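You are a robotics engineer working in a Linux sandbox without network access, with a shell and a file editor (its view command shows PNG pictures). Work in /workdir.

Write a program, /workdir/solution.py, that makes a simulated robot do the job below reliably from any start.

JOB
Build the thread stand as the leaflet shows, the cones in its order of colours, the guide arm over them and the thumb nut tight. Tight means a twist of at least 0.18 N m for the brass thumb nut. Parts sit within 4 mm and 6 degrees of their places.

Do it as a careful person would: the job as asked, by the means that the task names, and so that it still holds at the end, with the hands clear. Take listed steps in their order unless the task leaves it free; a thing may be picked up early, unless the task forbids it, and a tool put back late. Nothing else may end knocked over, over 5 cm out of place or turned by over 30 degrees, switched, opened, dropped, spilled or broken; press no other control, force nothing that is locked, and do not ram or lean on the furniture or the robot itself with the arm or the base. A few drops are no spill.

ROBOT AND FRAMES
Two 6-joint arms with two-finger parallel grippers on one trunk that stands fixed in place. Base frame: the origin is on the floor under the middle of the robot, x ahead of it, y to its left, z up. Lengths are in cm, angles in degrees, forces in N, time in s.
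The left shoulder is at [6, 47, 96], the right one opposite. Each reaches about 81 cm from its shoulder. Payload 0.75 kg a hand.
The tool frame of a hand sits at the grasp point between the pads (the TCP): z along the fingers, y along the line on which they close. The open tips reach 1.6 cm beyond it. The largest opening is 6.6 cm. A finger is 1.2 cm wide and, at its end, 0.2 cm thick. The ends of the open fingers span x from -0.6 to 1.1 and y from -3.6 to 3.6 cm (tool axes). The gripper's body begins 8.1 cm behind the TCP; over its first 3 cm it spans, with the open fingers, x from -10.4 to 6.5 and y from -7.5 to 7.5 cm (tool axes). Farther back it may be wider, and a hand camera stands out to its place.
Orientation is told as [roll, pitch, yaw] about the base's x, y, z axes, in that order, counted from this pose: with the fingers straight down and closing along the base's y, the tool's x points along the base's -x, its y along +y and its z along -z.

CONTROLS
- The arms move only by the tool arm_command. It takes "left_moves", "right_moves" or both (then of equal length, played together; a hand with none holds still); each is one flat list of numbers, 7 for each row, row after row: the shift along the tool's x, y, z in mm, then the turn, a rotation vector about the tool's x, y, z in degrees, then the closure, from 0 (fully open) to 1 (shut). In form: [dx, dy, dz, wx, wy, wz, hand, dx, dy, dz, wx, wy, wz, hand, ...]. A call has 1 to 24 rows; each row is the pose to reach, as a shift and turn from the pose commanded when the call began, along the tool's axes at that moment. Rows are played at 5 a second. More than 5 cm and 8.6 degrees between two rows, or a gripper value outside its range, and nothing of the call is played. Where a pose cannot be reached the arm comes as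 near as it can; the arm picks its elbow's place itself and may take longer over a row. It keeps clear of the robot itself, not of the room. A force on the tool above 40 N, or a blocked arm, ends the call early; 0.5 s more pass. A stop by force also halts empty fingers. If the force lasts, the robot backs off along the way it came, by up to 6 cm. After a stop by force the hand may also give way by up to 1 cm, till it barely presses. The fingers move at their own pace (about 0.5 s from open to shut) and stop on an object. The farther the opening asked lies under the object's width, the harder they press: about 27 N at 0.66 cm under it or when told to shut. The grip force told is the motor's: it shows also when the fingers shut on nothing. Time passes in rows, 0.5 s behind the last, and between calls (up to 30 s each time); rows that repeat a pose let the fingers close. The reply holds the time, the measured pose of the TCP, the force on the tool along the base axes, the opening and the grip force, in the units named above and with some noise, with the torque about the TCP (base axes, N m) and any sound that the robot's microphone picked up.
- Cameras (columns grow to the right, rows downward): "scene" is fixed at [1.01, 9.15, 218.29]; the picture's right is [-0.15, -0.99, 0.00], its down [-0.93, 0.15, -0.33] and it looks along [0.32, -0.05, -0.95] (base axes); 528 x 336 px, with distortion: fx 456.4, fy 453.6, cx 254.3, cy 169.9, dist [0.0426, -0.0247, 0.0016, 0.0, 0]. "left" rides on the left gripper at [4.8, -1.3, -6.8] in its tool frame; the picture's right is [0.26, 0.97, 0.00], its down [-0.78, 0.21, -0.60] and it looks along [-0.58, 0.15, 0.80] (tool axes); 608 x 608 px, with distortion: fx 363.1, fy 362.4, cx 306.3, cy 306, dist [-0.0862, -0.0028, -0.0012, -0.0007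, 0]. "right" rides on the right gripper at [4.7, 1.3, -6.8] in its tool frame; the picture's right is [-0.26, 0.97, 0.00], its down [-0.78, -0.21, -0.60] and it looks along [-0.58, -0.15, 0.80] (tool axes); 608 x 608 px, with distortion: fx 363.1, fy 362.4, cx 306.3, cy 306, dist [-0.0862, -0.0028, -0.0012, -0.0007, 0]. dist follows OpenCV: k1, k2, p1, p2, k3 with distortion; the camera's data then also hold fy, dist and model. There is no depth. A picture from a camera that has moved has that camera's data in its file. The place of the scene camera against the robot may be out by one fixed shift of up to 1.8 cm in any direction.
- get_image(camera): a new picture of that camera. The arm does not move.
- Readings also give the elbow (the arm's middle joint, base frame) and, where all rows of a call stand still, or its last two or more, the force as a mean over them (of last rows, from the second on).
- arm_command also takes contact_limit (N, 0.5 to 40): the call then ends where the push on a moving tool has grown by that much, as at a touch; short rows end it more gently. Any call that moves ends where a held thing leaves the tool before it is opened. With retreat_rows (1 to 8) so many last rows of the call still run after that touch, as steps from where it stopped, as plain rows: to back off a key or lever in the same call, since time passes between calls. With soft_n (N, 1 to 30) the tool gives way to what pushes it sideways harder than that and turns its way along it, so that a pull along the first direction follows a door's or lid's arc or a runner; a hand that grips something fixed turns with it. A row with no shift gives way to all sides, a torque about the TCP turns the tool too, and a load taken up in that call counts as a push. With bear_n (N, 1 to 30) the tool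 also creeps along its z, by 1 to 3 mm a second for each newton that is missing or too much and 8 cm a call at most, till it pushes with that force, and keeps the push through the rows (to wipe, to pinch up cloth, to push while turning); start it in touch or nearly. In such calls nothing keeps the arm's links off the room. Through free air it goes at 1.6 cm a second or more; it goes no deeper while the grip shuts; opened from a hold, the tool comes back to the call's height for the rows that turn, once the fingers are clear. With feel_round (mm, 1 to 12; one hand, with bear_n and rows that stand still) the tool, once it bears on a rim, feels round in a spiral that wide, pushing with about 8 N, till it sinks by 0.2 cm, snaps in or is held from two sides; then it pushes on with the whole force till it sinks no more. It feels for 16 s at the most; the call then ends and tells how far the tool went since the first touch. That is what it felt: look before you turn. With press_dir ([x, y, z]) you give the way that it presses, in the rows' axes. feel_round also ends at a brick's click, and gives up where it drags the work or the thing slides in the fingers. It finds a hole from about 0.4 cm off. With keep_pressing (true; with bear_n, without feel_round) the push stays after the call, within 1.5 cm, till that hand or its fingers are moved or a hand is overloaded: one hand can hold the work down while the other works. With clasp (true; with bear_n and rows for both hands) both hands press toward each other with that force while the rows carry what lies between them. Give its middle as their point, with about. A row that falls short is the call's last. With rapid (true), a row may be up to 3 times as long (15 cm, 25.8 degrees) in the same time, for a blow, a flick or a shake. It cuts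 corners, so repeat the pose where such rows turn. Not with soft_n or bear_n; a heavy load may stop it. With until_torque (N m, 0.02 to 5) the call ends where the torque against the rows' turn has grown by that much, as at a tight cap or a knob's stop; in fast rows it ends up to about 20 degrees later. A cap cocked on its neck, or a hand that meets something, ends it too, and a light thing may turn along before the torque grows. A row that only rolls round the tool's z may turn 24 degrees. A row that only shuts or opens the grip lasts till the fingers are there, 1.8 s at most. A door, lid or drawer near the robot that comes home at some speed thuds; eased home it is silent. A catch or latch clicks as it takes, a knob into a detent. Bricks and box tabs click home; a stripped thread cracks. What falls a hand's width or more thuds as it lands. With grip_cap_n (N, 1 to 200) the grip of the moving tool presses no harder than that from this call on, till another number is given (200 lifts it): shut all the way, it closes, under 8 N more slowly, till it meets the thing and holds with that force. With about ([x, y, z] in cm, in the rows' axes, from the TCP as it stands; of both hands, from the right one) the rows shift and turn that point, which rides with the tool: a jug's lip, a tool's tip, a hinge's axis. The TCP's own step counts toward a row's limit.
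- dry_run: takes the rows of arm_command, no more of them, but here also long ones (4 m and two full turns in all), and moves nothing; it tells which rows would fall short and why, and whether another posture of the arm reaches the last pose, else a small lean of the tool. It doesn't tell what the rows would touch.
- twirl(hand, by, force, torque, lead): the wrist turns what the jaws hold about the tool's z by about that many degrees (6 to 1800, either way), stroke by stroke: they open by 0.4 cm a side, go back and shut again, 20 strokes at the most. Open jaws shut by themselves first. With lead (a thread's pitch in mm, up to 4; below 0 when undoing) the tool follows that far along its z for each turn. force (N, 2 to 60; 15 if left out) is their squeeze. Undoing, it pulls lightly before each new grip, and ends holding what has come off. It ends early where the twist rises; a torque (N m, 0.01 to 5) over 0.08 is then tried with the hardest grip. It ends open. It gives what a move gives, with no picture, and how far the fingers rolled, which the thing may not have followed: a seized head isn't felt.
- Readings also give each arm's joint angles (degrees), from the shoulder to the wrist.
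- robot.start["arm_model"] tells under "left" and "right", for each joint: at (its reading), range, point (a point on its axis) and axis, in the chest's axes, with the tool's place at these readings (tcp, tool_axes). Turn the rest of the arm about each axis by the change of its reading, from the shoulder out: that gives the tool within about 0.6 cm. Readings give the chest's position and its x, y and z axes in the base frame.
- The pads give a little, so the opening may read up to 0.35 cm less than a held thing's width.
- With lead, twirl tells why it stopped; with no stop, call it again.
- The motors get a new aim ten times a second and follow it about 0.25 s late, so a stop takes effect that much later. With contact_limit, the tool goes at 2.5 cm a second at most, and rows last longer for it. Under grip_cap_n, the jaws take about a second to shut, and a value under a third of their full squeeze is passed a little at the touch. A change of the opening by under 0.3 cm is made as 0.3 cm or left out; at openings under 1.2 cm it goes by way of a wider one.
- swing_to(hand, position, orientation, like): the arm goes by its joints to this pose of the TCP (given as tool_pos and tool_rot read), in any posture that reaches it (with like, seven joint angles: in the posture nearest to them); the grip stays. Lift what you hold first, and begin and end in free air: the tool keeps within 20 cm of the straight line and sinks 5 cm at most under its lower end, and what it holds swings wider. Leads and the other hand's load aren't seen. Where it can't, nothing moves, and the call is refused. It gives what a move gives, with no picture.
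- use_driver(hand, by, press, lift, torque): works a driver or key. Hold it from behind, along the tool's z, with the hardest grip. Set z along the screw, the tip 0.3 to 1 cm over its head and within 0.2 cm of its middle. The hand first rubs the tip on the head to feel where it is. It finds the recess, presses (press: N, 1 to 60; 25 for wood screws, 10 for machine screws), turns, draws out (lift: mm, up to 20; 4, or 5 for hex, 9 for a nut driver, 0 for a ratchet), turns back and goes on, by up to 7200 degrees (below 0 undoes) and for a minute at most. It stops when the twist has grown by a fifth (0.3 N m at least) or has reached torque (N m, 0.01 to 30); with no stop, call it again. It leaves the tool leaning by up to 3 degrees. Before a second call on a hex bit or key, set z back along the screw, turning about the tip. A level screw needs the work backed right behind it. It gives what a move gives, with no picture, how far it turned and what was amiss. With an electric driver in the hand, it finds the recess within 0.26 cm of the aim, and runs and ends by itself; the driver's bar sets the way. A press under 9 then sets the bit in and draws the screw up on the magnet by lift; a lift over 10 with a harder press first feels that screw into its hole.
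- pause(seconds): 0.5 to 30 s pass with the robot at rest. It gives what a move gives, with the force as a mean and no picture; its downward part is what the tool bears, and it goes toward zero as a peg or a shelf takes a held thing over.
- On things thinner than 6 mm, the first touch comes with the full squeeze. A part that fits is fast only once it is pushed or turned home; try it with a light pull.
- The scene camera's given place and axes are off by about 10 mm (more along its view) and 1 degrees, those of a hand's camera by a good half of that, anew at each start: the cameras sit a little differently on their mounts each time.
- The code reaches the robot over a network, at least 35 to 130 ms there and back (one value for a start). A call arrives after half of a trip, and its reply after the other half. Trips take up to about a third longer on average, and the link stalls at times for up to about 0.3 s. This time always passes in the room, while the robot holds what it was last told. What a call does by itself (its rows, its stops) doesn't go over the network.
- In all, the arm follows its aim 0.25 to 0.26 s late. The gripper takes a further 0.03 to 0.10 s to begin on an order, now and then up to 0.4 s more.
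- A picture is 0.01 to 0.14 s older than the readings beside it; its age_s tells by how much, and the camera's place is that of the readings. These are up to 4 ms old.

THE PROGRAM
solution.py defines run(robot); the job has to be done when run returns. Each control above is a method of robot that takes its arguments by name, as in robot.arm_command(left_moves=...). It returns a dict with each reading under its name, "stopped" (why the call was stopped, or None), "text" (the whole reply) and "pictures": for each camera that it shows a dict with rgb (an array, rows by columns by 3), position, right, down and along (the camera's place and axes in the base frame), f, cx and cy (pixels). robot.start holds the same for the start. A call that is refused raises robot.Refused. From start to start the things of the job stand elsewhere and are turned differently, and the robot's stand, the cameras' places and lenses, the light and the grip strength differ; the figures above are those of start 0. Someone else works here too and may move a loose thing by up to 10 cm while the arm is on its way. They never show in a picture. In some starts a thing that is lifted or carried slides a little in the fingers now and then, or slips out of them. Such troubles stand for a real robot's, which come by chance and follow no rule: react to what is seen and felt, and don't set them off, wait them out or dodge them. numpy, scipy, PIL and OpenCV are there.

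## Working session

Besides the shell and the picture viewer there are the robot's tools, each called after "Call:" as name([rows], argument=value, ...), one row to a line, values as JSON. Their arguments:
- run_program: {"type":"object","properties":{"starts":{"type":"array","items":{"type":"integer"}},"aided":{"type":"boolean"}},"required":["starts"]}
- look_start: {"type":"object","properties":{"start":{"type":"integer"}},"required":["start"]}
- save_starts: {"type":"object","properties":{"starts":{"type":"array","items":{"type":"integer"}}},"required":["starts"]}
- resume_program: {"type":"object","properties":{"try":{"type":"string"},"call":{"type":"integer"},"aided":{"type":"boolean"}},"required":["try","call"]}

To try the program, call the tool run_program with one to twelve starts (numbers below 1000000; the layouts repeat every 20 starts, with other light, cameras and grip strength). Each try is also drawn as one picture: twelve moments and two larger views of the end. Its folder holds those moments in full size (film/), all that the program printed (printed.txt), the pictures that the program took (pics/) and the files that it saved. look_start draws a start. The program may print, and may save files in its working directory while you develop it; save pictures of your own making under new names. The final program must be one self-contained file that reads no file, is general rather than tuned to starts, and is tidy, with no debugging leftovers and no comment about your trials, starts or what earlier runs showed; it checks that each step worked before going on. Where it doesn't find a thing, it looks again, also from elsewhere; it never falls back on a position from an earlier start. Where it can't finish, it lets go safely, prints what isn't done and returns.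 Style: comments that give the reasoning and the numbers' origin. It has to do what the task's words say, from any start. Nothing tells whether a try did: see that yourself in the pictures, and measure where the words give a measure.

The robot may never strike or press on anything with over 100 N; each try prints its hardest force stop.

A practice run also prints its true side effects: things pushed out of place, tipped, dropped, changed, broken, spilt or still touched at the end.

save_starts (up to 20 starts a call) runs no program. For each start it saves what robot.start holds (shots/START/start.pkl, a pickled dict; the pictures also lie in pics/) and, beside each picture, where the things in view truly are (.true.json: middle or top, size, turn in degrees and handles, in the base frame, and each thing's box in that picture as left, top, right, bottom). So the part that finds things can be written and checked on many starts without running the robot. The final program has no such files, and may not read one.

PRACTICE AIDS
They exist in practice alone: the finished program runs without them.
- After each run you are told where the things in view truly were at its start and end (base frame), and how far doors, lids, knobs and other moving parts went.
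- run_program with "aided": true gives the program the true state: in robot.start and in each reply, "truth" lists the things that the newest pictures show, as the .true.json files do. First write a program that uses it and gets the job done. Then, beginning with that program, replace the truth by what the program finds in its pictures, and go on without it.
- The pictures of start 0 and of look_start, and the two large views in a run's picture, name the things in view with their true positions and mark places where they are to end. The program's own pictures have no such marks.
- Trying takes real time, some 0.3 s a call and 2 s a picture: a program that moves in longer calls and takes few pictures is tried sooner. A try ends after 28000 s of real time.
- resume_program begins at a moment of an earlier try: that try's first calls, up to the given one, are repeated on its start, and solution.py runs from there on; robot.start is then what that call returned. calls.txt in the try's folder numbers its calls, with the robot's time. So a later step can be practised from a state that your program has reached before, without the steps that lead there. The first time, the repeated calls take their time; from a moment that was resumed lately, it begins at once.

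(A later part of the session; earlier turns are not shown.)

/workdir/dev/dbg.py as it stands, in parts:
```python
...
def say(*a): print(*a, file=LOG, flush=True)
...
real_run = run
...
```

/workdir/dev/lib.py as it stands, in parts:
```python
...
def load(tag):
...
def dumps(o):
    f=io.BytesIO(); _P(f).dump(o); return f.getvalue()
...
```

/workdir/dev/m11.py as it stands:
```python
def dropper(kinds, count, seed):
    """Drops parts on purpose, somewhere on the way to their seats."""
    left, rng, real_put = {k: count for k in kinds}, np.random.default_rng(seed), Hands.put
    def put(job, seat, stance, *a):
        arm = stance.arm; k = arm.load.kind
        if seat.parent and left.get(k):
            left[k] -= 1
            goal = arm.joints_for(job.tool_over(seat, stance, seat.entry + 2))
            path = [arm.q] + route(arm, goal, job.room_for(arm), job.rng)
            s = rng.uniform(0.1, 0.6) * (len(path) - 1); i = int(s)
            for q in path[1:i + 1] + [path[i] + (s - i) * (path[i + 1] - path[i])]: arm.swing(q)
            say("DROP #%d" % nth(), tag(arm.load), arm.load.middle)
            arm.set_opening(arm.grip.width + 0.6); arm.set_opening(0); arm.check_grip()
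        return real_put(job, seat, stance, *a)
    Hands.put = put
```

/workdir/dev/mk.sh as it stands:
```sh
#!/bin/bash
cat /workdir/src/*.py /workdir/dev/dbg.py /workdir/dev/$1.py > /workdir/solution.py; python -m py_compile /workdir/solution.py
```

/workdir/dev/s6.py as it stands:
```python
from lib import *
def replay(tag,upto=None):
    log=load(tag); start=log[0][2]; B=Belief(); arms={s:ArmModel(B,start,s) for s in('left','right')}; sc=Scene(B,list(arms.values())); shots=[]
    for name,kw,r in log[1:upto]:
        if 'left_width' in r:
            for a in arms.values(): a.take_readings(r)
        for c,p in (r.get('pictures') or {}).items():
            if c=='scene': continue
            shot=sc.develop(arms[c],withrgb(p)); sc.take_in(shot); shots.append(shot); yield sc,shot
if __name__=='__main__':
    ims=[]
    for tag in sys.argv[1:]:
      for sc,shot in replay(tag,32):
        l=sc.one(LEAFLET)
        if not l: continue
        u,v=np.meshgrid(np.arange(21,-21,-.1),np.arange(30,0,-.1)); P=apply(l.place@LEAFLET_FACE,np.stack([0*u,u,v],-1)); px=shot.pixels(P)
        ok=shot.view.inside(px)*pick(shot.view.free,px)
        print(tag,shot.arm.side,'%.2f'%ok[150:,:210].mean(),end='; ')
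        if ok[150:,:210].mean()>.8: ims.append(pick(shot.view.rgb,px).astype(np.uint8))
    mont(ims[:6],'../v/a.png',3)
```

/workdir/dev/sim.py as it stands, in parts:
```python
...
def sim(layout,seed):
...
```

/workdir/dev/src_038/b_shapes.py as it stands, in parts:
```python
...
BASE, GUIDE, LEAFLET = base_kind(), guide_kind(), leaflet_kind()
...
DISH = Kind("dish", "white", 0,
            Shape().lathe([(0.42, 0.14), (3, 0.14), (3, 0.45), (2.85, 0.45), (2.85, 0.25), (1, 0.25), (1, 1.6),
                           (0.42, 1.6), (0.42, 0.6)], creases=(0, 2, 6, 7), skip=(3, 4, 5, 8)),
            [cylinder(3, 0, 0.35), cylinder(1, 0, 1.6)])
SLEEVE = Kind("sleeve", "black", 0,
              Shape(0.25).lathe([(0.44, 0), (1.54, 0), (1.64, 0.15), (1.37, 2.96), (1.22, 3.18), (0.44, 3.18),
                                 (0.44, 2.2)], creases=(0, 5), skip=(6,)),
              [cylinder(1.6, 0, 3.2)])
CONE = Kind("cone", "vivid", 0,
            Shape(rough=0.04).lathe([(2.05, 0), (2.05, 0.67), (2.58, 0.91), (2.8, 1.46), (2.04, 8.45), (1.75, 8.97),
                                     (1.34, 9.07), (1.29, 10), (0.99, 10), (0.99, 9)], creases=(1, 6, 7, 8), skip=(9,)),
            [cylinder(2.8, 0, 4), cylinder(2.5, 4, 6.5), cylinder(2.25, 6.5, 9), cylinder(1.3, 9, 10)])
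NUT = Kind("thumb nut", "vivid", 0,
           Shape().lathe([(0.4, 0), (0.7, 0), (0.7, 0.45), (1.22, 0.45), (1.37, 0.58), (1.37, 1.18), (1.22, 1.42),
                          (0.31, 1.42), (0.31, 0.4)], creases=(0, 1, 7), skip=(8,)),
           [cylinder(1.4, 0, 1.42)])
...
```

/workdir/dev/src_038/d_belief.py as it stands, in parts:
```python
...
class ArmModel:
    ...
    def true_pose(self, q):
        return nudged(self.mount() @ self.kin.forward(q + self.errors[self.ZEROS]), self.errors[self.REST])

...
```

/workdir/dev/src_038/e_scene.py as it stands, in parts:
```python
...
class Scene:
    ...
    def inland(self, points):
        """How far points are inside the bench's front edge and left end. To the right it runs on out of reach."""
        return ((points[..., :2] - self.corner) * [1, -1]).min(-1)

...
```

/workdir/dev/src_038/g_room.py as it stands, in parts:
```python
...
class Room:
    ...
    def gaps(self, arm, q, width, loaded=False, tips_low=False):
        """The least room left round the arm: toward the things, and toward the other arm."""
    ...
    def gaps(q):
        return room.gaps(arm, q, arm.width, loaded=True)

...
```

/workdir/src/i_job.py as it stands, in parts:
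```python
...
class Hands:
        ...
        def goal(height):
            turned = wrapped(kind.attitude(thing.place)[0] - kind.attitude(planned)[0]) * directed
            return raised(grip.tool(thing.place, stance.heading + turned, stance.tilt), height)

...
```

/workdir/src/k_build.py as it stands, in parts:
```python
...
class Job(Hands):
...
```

```bash
cd /workdir/dev; cat > /tmp/s4.py <<'EOF'
import sys; sys.path.insert(0,'/workdir/dev')
from sim import *
_route=lib.route
n=[0]
def route2(arm,goal,room,rng):
    p=_route(arm,goal,room,rng)
    if arm.load and arm.load.kind in (GUIDE,):
        w=sys.stdout.write
        w('%s %s from %s to %s  goalgaps %s startgaps %s\n'%(arm.load.kind.name,arm.side,arm.q.round(),goal.round(),room.gaps(arm,goal,arm.width,loaded=True).round(1),room.gaps(arm,arm.q,arm.width,loaded=True).round(1)))
        for q in [arm.q]+(p or [goal]):
            T=arm.true_pose(q); w('   %s inl %.0f q %s gaps %s\n'%(T[:3,3].round(),room.inland(T[:3,3]),q.round(),room.gaps(arm,q,arm.width,loaded=True).round(1)))
        n[0]+=1; open('/tmp/route_%d.pkl'%n[0],'wb').write(dumps((arm,goal,room)))
    return p
lib.route=route2
for L in map(int,sys.argv[1:]): sim(L,0)
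EOF
./py /tmp/s4.py 6; cat ../src/e_scene.py
```

```text
guide arm right from [ 17.  56.  55. -12.  41.  16.] to [  49.   63.   44.   17.   92. -135.]  goalgaps [ 1.4 33.8] startgaps [-0.8 60.5]
   [ 70. -31.   5.] inl 40 q [ 17.  56.  55. -12.  41.  16.] gaps [-0.8 60.5]
   [35. -4.  4.] inl 5 q [  49.   63.   44.   17.   92. -135.] gaps [ 1.4 33.8]
guide arm right from [ 17.  56.  55. -12.  41.  16.] to [  49.   63.   44.   17.   92. -135.]  goalgaps [ 1.4 33.8] startgaps [-0.8 60.5]
   [ 70. -31.   5.] inl 40 q [ 17.  56.  55. -12.  41.  16.] gaps [-0.8 60.5]
   [35. -4.  4.] inl 5 q [  49.   63.   44.   17.   92. -135.] gaps [ 1.4 33.8]
guide arm right from [ 17.  48.  47. -11.  58.  13.] to [  49.   63.   44.   17.   92. -135.]  goalgaps [ 1.4 33.8] startgaps [ 3.3 59.2]
   [ 70. -32.  18.] inl 40 q [ 17.  48.  47. -11.  58.  13.] gaps [ 3.3 59.2]
   [ 70. -32.  27.] inl 40 q [ 17.  53.  20. -10.  80.  11.] gaps [ 4.3 58.7]
   [ 66. -26.  42.] inl 36 q [ 17.  28.  47.  12.  56. -54.] gaps [ 4.3 51.8]
   [33. -7. 11.] inl 3 q [  49.   47.   63.   16.   90. -136.] gaps [ 4.5 33.1]
   [35. -4.  4.] inl 5 q [  49.   63.   44.   17.   92. -135.] gaps [ 1.4 33.8]
guide arm left from [ 56.  38.  89.  16.  38. -47.] to [ 35.  39.  44.  15.  87. -55.]  goalgaps [ 1.8 31.7] startgaps [ 2.8 29.6]
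   [32.  1.  5.] inl 2 q [ 56.  38.  89.  16.  38. -47.] gaps [ 2.8 29.6]
   [43.  7. 27.] inl 13 q [ 43.  29.  60.  14.  78. -49.] gaps [ 6. 26.]
   [50. 10. 27.] inl 20 q [ 35.  39.  44.  15.  87. -55.] gaps [ 1.8 31.7]
ok   L6 s0 takes 16 worst 1.9 cpu 103 | relay guide arm [38. -4.]; no clear way for the right arm; trying again
# ---------------------------------------------------------------------------------------------
# The scene: finding things, and keeping track of them from picture to picture
# ---------------------------------------------------------------------------------------------

CELL = 0.4  # cm; the maps of the bench cover what the arms can reach in front of the robot
GRID = np.stack(np.meshgrid(np.arange(18, 86, CELL), np.arange(-66, 60, CELL), indexing="ij"), -1)
# For each kind that is found by its colour: how many there are, and the height at which it is widest.
SOUGHT = {BASE: (1, 1.0), RACK: (1, 2.2), CONE: (3, 4.0), DISH: (3, 0.5), SLEEVE: (3, 1.6),
          GUIDE: (1, 0.8), NUT: (1, 0.9)}
# How far a fitted outline may be off because the model is simpler than the thing (cm, degrees).
ROUGHNESS = {LEAFLET: spread(0.06, 0.15), CONE: spread(0.05, 0.4), RACK: spread(0.04, 0.2)}
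FINE = spread(0.015, 0.08)
IN_A_HOLE = spread(0.03, [0.6, 0.6, 1.5])  # 0.3 mm of play in a hole 3 cm deep
VIEWS = 2  # that have to agree on how a fallen part lies
FLAT = 10  # degrees; a part that leans less counts as standing


def hue_of(tones):
    """Log colours without their brightness, as directions."""
    return unit(tones - tones.mean(-1, keepdims=True) + 1e-9)


def tumbling(kind, place, shift, turn):
    """The doubt of a part that may be shifted, and turned any way about its middle."""
    lever = carried(np.eye(6), -place[:3, :3] @ kind.shape.centre)
    return lever @ spread(shift, turn) @ lever.T


def close_by(kind):
    """The distance within which a camera shows how a part lies: the thumb nut is then 50 pixels wide."""
    return 17 + 2 * kind.shape.radius


def footprint(kind, yaw, grow=0.0):
    """The kind's solids from above as a mask on the grid's cells, with its origin in the middle."""
    half = int((np.linalg.norm(kind.shape.points[:, :2], axis=1).max() + 2.5) / CELL)
    cells = np.stack(np.meshgrid(*[np.arange(-half, half + 1) * CELL] * 2, indexing="ij"), -1) @ rz(yaw)[:2, :2]
    gaps = [np.linalg.norm(np.maximum(np.abs(cells - frame[:2, 3]) - size[:2], 0), axis=2) - size[3]
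            for frame, size in kind.solids]
    return (np.min(gaps, 0) <= grow).astype(np.float32)


class Shot:
    """A picture with the arm that took it, and what it showed."""

    def __init__(self, arm, view):
        self.arm, self.view, self.fits = arm, view, {}
        self.seen, self.missed = set(), set()

    @property
    def camera(self):
        return self.arm.tool @ self.arm.camera_seat()

    def pixels(self, points):
        return self.view.lens.project(apply(inv(self.camera), points))


class Scene:
    def __init__(self, belief, arms):
        self.belief, self.arms, self.things = belief, arms, []
        self.rng = np.random.default_rng(0)
        self.bench_colour, self.leaflet_hues = {}, None
        self.bare = np.zeros(GRID.shape[:2], bool)  # cells that have been seen as bare bench
        self.corner = GRID[0, -1]  # the bench's front left one
        heights = np.ix_([arm.slot.start + 8 for arm in arms], [arm.slot.start + 8 for arm in arms])
        belief.cov[heights] += BENCH_HEIGHT_DOUBT ** 2

    def all(self, kind):
        return [thing for thing in self.things if thing.kind is kind]

    def one(self, kind):
        return max(self.all(kind), key=lambda thing: thing.sightings, default=None)

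    def count(self, kind):
        """How many things of a kind are accounted for."""
        return len(self.all(kind)) - len(self.strays(kind))

    def strays(self, kind):
        """Loose things that were gone when last looked for, or that only one picture has shown."""
        return [thing for thing in self.all(kind)
                if (thing.misses or thing.sightings < 2) and not thing.seat and not thing.holder]

    def add(self, kind, place, doubt, link=None):
        self.things.append(Thing(self.belief, kind, place, doubt, link))
        return self.things[-1]

    def unknown_solids(self):
        """What isn't modelled is given a wide berth: the wall behind the leaflet, and the gear that lies
        beyond the rack's end, which is lower than 12 cm."""
        leaflet, rack, solids = self.one(LEAFLET), self.one(RACK), []
        if leaflet:
            solids.append(cuboid(21, 60, -150, 150, 0, 100, pose(None, leaflet.place[:3, 3])))
        if rack:
            solids.append(cuboid(5, 40, -80, -19, 0, 12, pose(None, rack.place[:3, 3])))
        return solids

    def riders(self, thing):
        return [other for other in self.things if other.seat and other.seat.parent is thing]

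    def jostle(self, rod):
        """A rod that has been touched may lean by its play (0.8 degrees), and takes along what is on it."""
        link = self.belief.blank().T
        for thing in [rod] + self.riders(rod):
            link[thing.slot] = carried(np.eye(6), thing.place[:3, 3] - apply(rod.place, 1.5 * UP))
            thing.loosen(spread(0.02, [0.5, 0.5, 1.0 * bool(thing.kind.symmetry)]) * (thing is not rod))
        self.belief.cov += link @ spread(0, [0.4, 0.4, 1.5 * bool(rod.kind.symmetry)]) @ link.T

    def bed(self, rod):
        """A rod that is home has its foot in the middle of its hole's floor."""
        seat = rod.seat
        relation = held_against(rod.frame, lambda: seat.parent.frame(seat.frame))
        information = np.diag([600.0] * 3 + [0.0] * 3)  # within 0.04 cm, the play; nothing is said of its lean
        self.belief.absorb(relation, pose(rod.place[:3, :3], seat.place[:3, 3]), information, np.zeros(6))

    def screens(self, shot, but=()):
        """All that can hide a thing. Margins cover what is rough in the hands' shapes and places."""
        screens = [(thing.kind.shape, thing.world, 0.03) for thing in self.things if thing not in but]
        for arm in self.arms:
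            own = arm is shot.arm
            screens += [(shape, place, 0.08 if own else 0.35) for shape, place in arm.fingers(arm.tool)]
            screens += [] if own else [(HAND, arm.tool, 0.5)]
        return screens

    def develop(self, arm, picture):
        """Make a shot of a picture: find the bench's colour in it, and mask the fingers."""
        arm.read_picture(picture)
        shot = Shot(arm, View(picture))
        view = shot.view
        ground = ring(GRID[::4, ::4].reshape(-1, 2), 0)
        ground = ground[(ground[:, 0] > 25) & (ground[:, 0] < 60) & (np.abs(ground[:, 1]) < 35)]
        ground = ground[view.inside(shot.pixels(ground))]
        ground = ground[~hidden_by(self.screens(shot), shot.camera[:3, 3], ground)]
        if len(ground) > 30:
            colours = pick(view.rgb, shot.pixels(ground)[None])[0]
            colours = colours[(colours.min(1) > 0.75 * colours.max(1)) & (colours.min(1) > 60)]
            if len(colours) > 30:
                self.bench_colour[arm] = np.median(colours, 0)
        view.bench_colour = self.bench_colour.get(arm, view.bench_colour)
        if arm.seatings < 3 and arm.width > 6:
            arm.seatings += self.seat_camera(shot)
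            view.maps.clear()
        for shape, place in arm.fingers(arm.tool):
            for _, _, corners in shape.pieces:
                between = np.vstack([corners + s * (np.roll(corners, 4, 0) - corners) for s in (0, 0.25, 0.5)])
                cv2.fillConvexPoly(view.free, cv2.convexHull(shot.pixels(apply(place, between)).astype(np.int32)), 0)
        view.free = cv2.erode(view.free, np.ones((7, 7)))
        return shot

    def fit(self, shot, frame, shape, paint, screens, roughness):
        """Fit a shape at `frame`; gives the fit and a function that takes it into the belief."""
        relation = held_against(frame, shot.arm.camera_frame)
        place, slope = relation()
        doubt = slope @ self.belief.cov @ slope.T + roughness
        fit = Fit(shot.view, shot.camera, shape, paint, place, doubt, screens, self.rng)

        def accept(worth=1.0):
            damping = worth * np.linalg.inv(np.eye(6) + fit.information @ roughness)
            self.belief.absorb(relation, fit.place, damping @ fit.information, damping @ fit.pull)

        return fit, accept

    def seat_camera(self, shot):
        """The open fingers, in the camera's own picture, tell how it sits on the hand."""
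        shape = Shape()
        for tip, side in zip(FINGER_TIPS, (1, -1)):
            shape.loft(np.reshape(tip.pieces[0][2], (2, 4, 3)) + [0, side * shot.arm.width / 2, 0], skip=(0,))
        fit, accept = self.fit(shot, shot.arm.frame, shape, "black", [], spread(0.06, 0.4))
        shot.fits["fingers"] = fit
        if fit.support > 0.6 and fit.contrast > 0.6:
            accept()
            return True
        return False

    def fit_thing(self, shot, thing, screens):
        return self.fit(shot, thing.frame, thing.kind.shape, thing.kind.paint, screens, ROUGHNESS.get(thing.kind, FINE))

    def grant_jump(self, shots, thing, jumps):
        """Grant the least of the `jumps`, each a doubt, with which the thing fits clearly better in some picture.
        Gives the pictures with the best fit first, or none if the thing has stayed put."""
        def fits(jump):
            thing.loosen(jump)
            found = [self.fit_thing(shot, thing, self.screens(shot, [thing]))[0] for shot in shots]
            thing.loosen(-jump)
            return found

        best, granted = fits(0), None
        for jump in jumps:
            if all(fit.support > 0.6 and fit.surprise < 3 for fit in best if fit.in_view):
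                break
            wider = fits(jump)
            if any(new.support > 0.5 and (new.evidence > 1.2 * old.evidence + 1.5 or old.surprise > 4)
                   for old, new in zip(best, wider)):
                best, granted = wider, jump
        if granted is None:
            return []
        thing.loosen(granted)
        return sorted(shots, key=lambda shot: -best[shots.index(shot)].support)

    def measure(self, shot, thing, strict=False, worth=1.0):
        """Look for a thing where it is expected. A thing that is new has to show more plainly."""
        kind = thing.kind
        screens = self.screens(shot, [thing] + [stray for stray in self.strays(kind) if strict and stray.misses])
        fit, accept = self.fit_thing(shot, thing, screens)
        shot.fits[thing] = fit
        if strict:
            plain = fit.support > 0.55 and fit.contrast > (0.3 if kind is LEAFLET else 0.45) and fit.share > 0.55
            plain = plain and (kind in (BASE, LEAFLET) or self.stands_free(thing, fit.place))
        else:
            # A thing in a hand is known to be there, and the hand's shadow may take its colour away.
            vouched = fit.contrast > 0.4 or not kind.paint or (thing.holder and fit.in_view and fit.blur < 8)
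            plain = fit.support > (0.4 if vouched else 0.5)
        # A wide search finds a few edges anywhere; it has to rest on a good part of the thing, or on a close view.
        if plain and fit.surprise < 5 and (fit.blur < 8 or fit.share > 0.3 or fit.edges.weight.sum() > 35):
            accept(worth)
            shot.seen.add(thing)
            thing.sightings, thing.misses = thing.sightings + 1, 0
            if kind is CONE:
                thread = apply(thing.world, np.outer(np.arange(2, 7.5, 0.5), UP))
                thing.hue = thing.hue + self.hue_at(shot, thread, screens)
            return True
        if fit.in_view and fit.share > 0.55:
            shot.missed.add(thing)
            thing.misses += 1
        return False

    def stands_free(self, thing, place):
        """No thing can be where another one is."""
        others = Room(self, [other for other in self.things if other is thing or other.misses], surroundings=False)
        points = apply(place, thing.kind.shape.points[::3])
        return np.quantile(others.distances(np.c_[points, np.zeros(len(points))]), 0.1) > 0.05

    @staticmethod
    def hue_at(shot, points, screens):
        """The sum of the hues at those of the points that are in plain view."""
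        px = shot.pixels(points)
        plain = shot.view.inside(px) & ~hidden_by(screens, shot.camera[:3, 3], points)
        return plain @ hue_of(pick(shot.view.balanced(), px[None])[0])

    def track(self, shot):
        """Big fixed things go first: they pin the camera down, which narrows the search for the rest."""
        order = {BASE: 0, RACK: 1, LEAFLET: 3, SPINDLE: 4, MAST: 4}
        for thing in sorted(self.things, key=lambda thing: order.get(thing.kind, 2)):
            if thing.unsure and np.linalg.norm(thing.middle - shot.camera[:3, 3]) < close_by(thing.kind):
                self.review(shot, thing)
            elif not thing.holder:
                self.measure(shot, thing)

    def likeliest(self, shot, kind, place, but):
        """The best fit of a fallen part near a place. A round one is tried 45 degrees apart in every way."""
        if kind.symmetry:
            axes = [place[:3, :3] @ rot([math.pi, 0, 0])]
        else:
            axes = [tipped(heading, lean) for lean in range(0, 181, 45)
                    for heading in range(0, 360, 45 if lean % 180 else 360)]
        places = [place] + [turned_about(place, kind.shape.centre, R) for R in axes]
        screens, shift = self.screens(shot, but), 0.5 + 0.15 * kind.shape.radius
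        fits = [Fit(shot.view, shot.camera, kind.shape, kind.paint, place, tumbling(kind, place, shift, 12), screens,
                    self.rng) for place in places]
        return max(fits, key=lambda fit: fit.evidence)

    def review(self, shot, thing):
        """Take in a close view of a fallen part. If it shows the part to lie otherwise, the count begins anew."""
        fit = self.likeliest(shot, thing.kind, thing.place, [thing])
        plain = fit.support > 0.5 and fit.contrast > 0.3 and fit.share > 0.55
        if plain and (thing.unsure == VIEWS or angle(fit.place[:3, 2], thing.place[:3, 2]) > 20):
            thing.move_to(fit.place, None, tumbling(thing.kind, fit.place, 0.4, 6))
            thing.unsure = VIEWS
        if self.measure(shot, thing) and plain:
            thing.unsure -= 1
            if not thing.unsure:
                self.ground(thing)

    def ground(self, thing):
        """A part that reaches down to the bench, as near as two views can tell, lies on it."""
        lowest = pose(None, thing.kind.shape.points[thing.kind.heights(thing.place).argmin()])
        point = thing.place @ lowest
        if point[2, 3] < 0.4:
            flat = thing.lean < FLAT and not thing.kind.symmetry
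            lean = np.cross(point[:3, 2], UP) * flat
            information = np.diag([0, 0, 600, 1e5 * flat, 1e5 * flat, 0])  # within 0.04 cm and 0.2 degrees
            self.belief.absorb(lambda: thing.frame(lowest), nudged(point, np.r_[-point[2, 3] * UP, lean]), information,
                               np.zeros(6))

    def from_above(self, shot, height, image):
        """An image laid onto the level plane at a height, and where that plane is in plain view."""
        px = shot.pixels(np.dstack([GRID, np.full(GRID.shape[:2], height)]))
        return pick(image, px), pick(shot.view.free, px) * shot.view.inside(px)

    def guesses(self, shot, kind, least):
        """Poses at which a patch of the kind's colour has about its footprint (scoring up to 1), the best first."""
        height = SOUGHT[kind][1]
        paint, clear = self.from_above(shot, height, shot.view.paint(kind.paint))
        cells = np.argwhere(clear * paint > 0.2)
        known = [(thing.kind.shape, thing.world, 0.3) for thing in self.things
                 if thing.seat or thing.holder or not thing.misses]
        taken = cells[hidden_by(known, shot.camera[:3, 3], ring(GRID[tuple(cells.T)], height))]
        clear[tuple(taken.T)] = 0
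        evidence = (2 * paint - 1) * clear
        yaws = np.arange(0, kind.symmetry or 1, 6)
        scores = []
        for yaw in yaws:
            inner = footprint(kind, yaw, -0.3 * (not kind.symmetry))
            outer = footprint(kind, yaw, 2.2) - footprint(kind, yaw, 0.9)
            template = 0.6 * inner / inner.sum() - 0.4 * outer / outer.sum()
            scores.append(cv2.filter2D(evidence, -1, template, borderType=cv2.BORDER_CONSTANT))
        scores, found = np.array(scores), []
        while len(found) < SOUGHT[kind][0] + 3 and scores.max() > least:
            k, i, j = np.unravel_index(scores.argmax(), scores.shape)
            found.append(pose(rz(yaws[k]), [*GRID[i, j], 0]))
            near = np.linalg.norm(GRID - GRID[i, j], axis=2) < max(kind.shape.radius * 0.8, 2)
            scores[np.abs(wrapped(yaws - yaws[k])) < 40] *= ~near
        return found

    def discover(self, shot, kind):
        """Add the things of a kind that this picture shows and that aren't known yet."""
        fallen = [stray for stray in self.strays(kind) if stray.unsure]
        for guess in self.guesses(shot, kind, 0.2 if fallen else 0.4):
            if len(self.all(kind)) == SOUGHT[kind][0] and not set(self.strays(kind)) - shot.seen:
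                break
            camera, slope = shot.arm.camera_frame()
            ray = guess[:3, 3] - camera[:3, 3]
            if set(fallen) - shot.seen:
                # With any attitude to choose from, something fits anywhere if it shows small enough.
                if self.inland(guess[:3, 3]) > -1 and np.linalg.norm(ray) < 3 * close_by(kind):
                    fit = self.likeliest(shot, kind, guess, fallen)
                    if fit.support > 0.5:
                        self.try_out(shot, kind, fit.place, tumbling(kind, fit.place, 0.4, 6), unsure=VIEWS)
                continue
            # The guess was made through this camera, so it shares the camera's errors.
            link = carried(slope, ray)
            link[:2] -= np.outer(ray[:2] / ray[2], link[2])
            link[2:5] = 0
            link[5] *= bool(kind.symmetry)
            reach = 0.4 + 0.2 * kind.shape.radius
            self.try_out(shot, kind, guess, spread([reach, reach, 0.01], [0.1, 0.1, 5 * bool(kind.symmetry)]), link)

    def try_out(self, shot, kind, place, doubt, link=None, unsure=0):
        """Test a guess. If all of its kind are known already, it is the nearest one that went missing."""
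        trial = self.add(kind, place, doubt, link)
        trial.unsure = unsure
        found = self.measure(shot, trial, strict=True)
        if found and len(self.all(kind)) <= SOUGHT.get(kind, (1,))[0]:
            return
        self.things.remove(trial)
        shot.missed.discard(trial)
        shot.seen.discard(trial)
        if found:
            thing = min((stray for stray in self.strays(kind) if stray not in shot.seen),
                        key=lambda stray: (not stray.misses, np.linalg.norm(stray.place[:3, 3] - trial.place[:3, 3])))
            turn = wrapped(bearing(thing.place[:3, 0]) - bearing(trial.place[:3, 0]))
            thing.move_to(*trial.frame(pose(rz(turn - wrapped(turn, kind.symmetry or 360)))), np.zeros((6, 6)))
            thing.hue, thing.unsure, shot.fits[thing] = trial.hue, unsure, shot.fits[trial]
            shot.seen.add(thing)
            shot.missed.discard(thing)
            for rider in self.riders(thing):
                rider.move_to(*rider.seat.linked(), IN_A_HOLE)
        self.belief.drop_last()

    def map_bench(self, shot):
        """Note where the picture shows bare bench: grey, and neither much lighter nor darker than the rest.
        A ray that is flatter than 35 degrees may as well pass the bench and end on a grey wall."""
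        tone, clear = self.from_above(shot, 0.0, shot.view.balanced())
        steep = np.linalg.norm(GRID - shot.camera[:2, 3], axis=2) < 1.4 * shot.camera[2, 3]
        grey = (np.ptp(tone, axis=2) < 0.09) & (tone.mean(2) > -0.35) & (tone.mean(2) < 0.12)
        self.bare |= (clear > 0.9) & steep & grey
        front = np.argmax(self.bare[:, np.abs(GRID[0, :, 1]) < 30].mean(1) > 0.5)
        end = np.argmax(self.bare[front:front + 30, ::-1].mean(0) > 0.5)
        self.corner = GRID[front, -1 - end]

    def inland(self, points):
        """How far points are inside the bench's front edge and left end. To the right it runs on out of reach."""
        return ((points[..., :2] - self.corner) * [1, -1]).min(-1)

    def take_in(self, shot):
        """All that is done with any picture: track what is known, and look for what is missing."""
        self.track(shot)
        for kind, (count, _) in SOUGHT.items():
            if (kind is BASE or self.all(BASE)) and self.count(kind) < count:
                self.discover(shot, kind)
            if kind is BASE and self.all(BASE) and not self.all(LEAFLET):
                # The leaflet stands behind the base, facing the robot.
                place, link = self.one(BASE).frame(pose(None, [11, 0, 0]))
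                self.try_out(shot, LEAFLET, place, spread([2.5, 6, 0.01], [0.1, 0.1, 2.5]), link)
        if self.all(BASE):
            self.map_bench(shot)
        if self.leaflet_hues is None and self.one(LEAFLET) in shot.seen:
            self.read_leaflet(shot)

    def read_leaflet(self, shot):
        """The cones are the three big patches of colour in the drawing of the finished stand, lower left."""
        left, up = np.meshgrid(np.arange(18, 3, -0.1), np.arange(8, 1.5, -0.1))
        leaflet = self.one(LEAFLET)
        points = apply(leaflet.place @ LEAFLET_FACE, np.dstack([0 * left, left, up]))
        px = shot.pixels(points)
        if not (shot.view.inside(px).all() and pick(shot.view.free, px).min() > 0.5) or hidden_by(
                self.screens(shot, [leaflet]), shot.camera[:3, 3], points[::8, ::8].reshape(-1, 3)).any():
            return
        tone = pick(shot.view.balanced(), px)
        tone -= np.median(tone, (0, 1))  # the paper's own tint
        mask = cv2.erode((np.ptp(tone, axis=2) > 0.45).astype(np.uint8), np.ones((3, 3)))
        _, labels, stats, middles = cv2.connectedComponentsWithStats(mask)
        areas = np.r_[stats[1:, cv2.CC_STAT_AREA], 0, 0, 0, 0]
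        largest = np.argsort(-areas)[:4]
        if areas[largest[2]] > max(100, 2 * areas[largest[3]]):  # 1 square cm; a drawn cone has about 3
            patches = sorted(largest[:3] + 1, key=lambda label: middles[label, 0])
            self.leaflet_hues = [unit(hue_of(tone[labels == label]).sum(0)) for label in patches]
```

```bash
cd /workdir/dev; python - <<'EOF'
s=open('m11.py').read().replace('left, rng, real_put = {k: count for k in kinds},','left, rng, real_put = dict(kinds),').replace('def dropper(kinds, count, seed)','def dropper(kinds, seed)')
open('m11.py','w').write(s)
open('m13.py','w').write(s+'''
def ticket():
    for n in range(1000):
        try: os.mkdir("/workdir/dev/tickets/%d" % n); return n
        except FileExistsError: pass
def main(robot):
    n = ticket(); kind = (DISH, SLEEVE, CONE, GUIDE)[n % 4]; say("TICKET", n, kind.name)
    dropper({kind: 2, NUT: 3}, n); globals()["SPARE_TRIES"] = 30
    Job.tighten = lambda job: setattr(job, "tight", True)
    real_run(robot)
''')
EOF
mkdir -p tickets; ./mk.sh m13; cat sm.sh smoke.py | head -40
```

```text
#!/bin/bash
# summary of a batch: troubles and counts
for d in /workdir/runs/$1_*; do f=$d/dbg.txt; echo "== $(basename $d) stirs $(grep -c '  STIR' $f) lineups $(grep -c '  LINEUP' $f) takes $(grep -c '^TAKE' $f) jumps $(grep -c '^JUMP' $f) refused $(grep -c '^REFUSED' $f) $(tail -1 $f | cut -c1-60)"; grep -E "^(STOPPED|LOSE|MOVED|CRASH|SOUND)" $f | cut -c1-150 | head -${2:-6}; done
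from s6 import *
for tag in sys.argv[1:]:
    t=time.time(); log=load(tag)
    for sc,shot in replay(tag,32): pass
    tp=truth_places(log[0][2]['truth']); B=[p for k,p in tp if k is BASE][0]; G=B@inv(sc.one(BASE).place); out=[]
    for th in sc.things:
        e=min(np.linalg.norm((G@th.place)[:3,3]-p[:3,3]) for k,p in tp if k is th.kind); out.append('%s%d/%d:%.2f'%(th.kind.name[:2],th.sightings,th.misses,e))
    print(tag,'%.0fs'%(time.time()-t),sc.leaflet_hues is not None,' '.join(out),flush=True)
```

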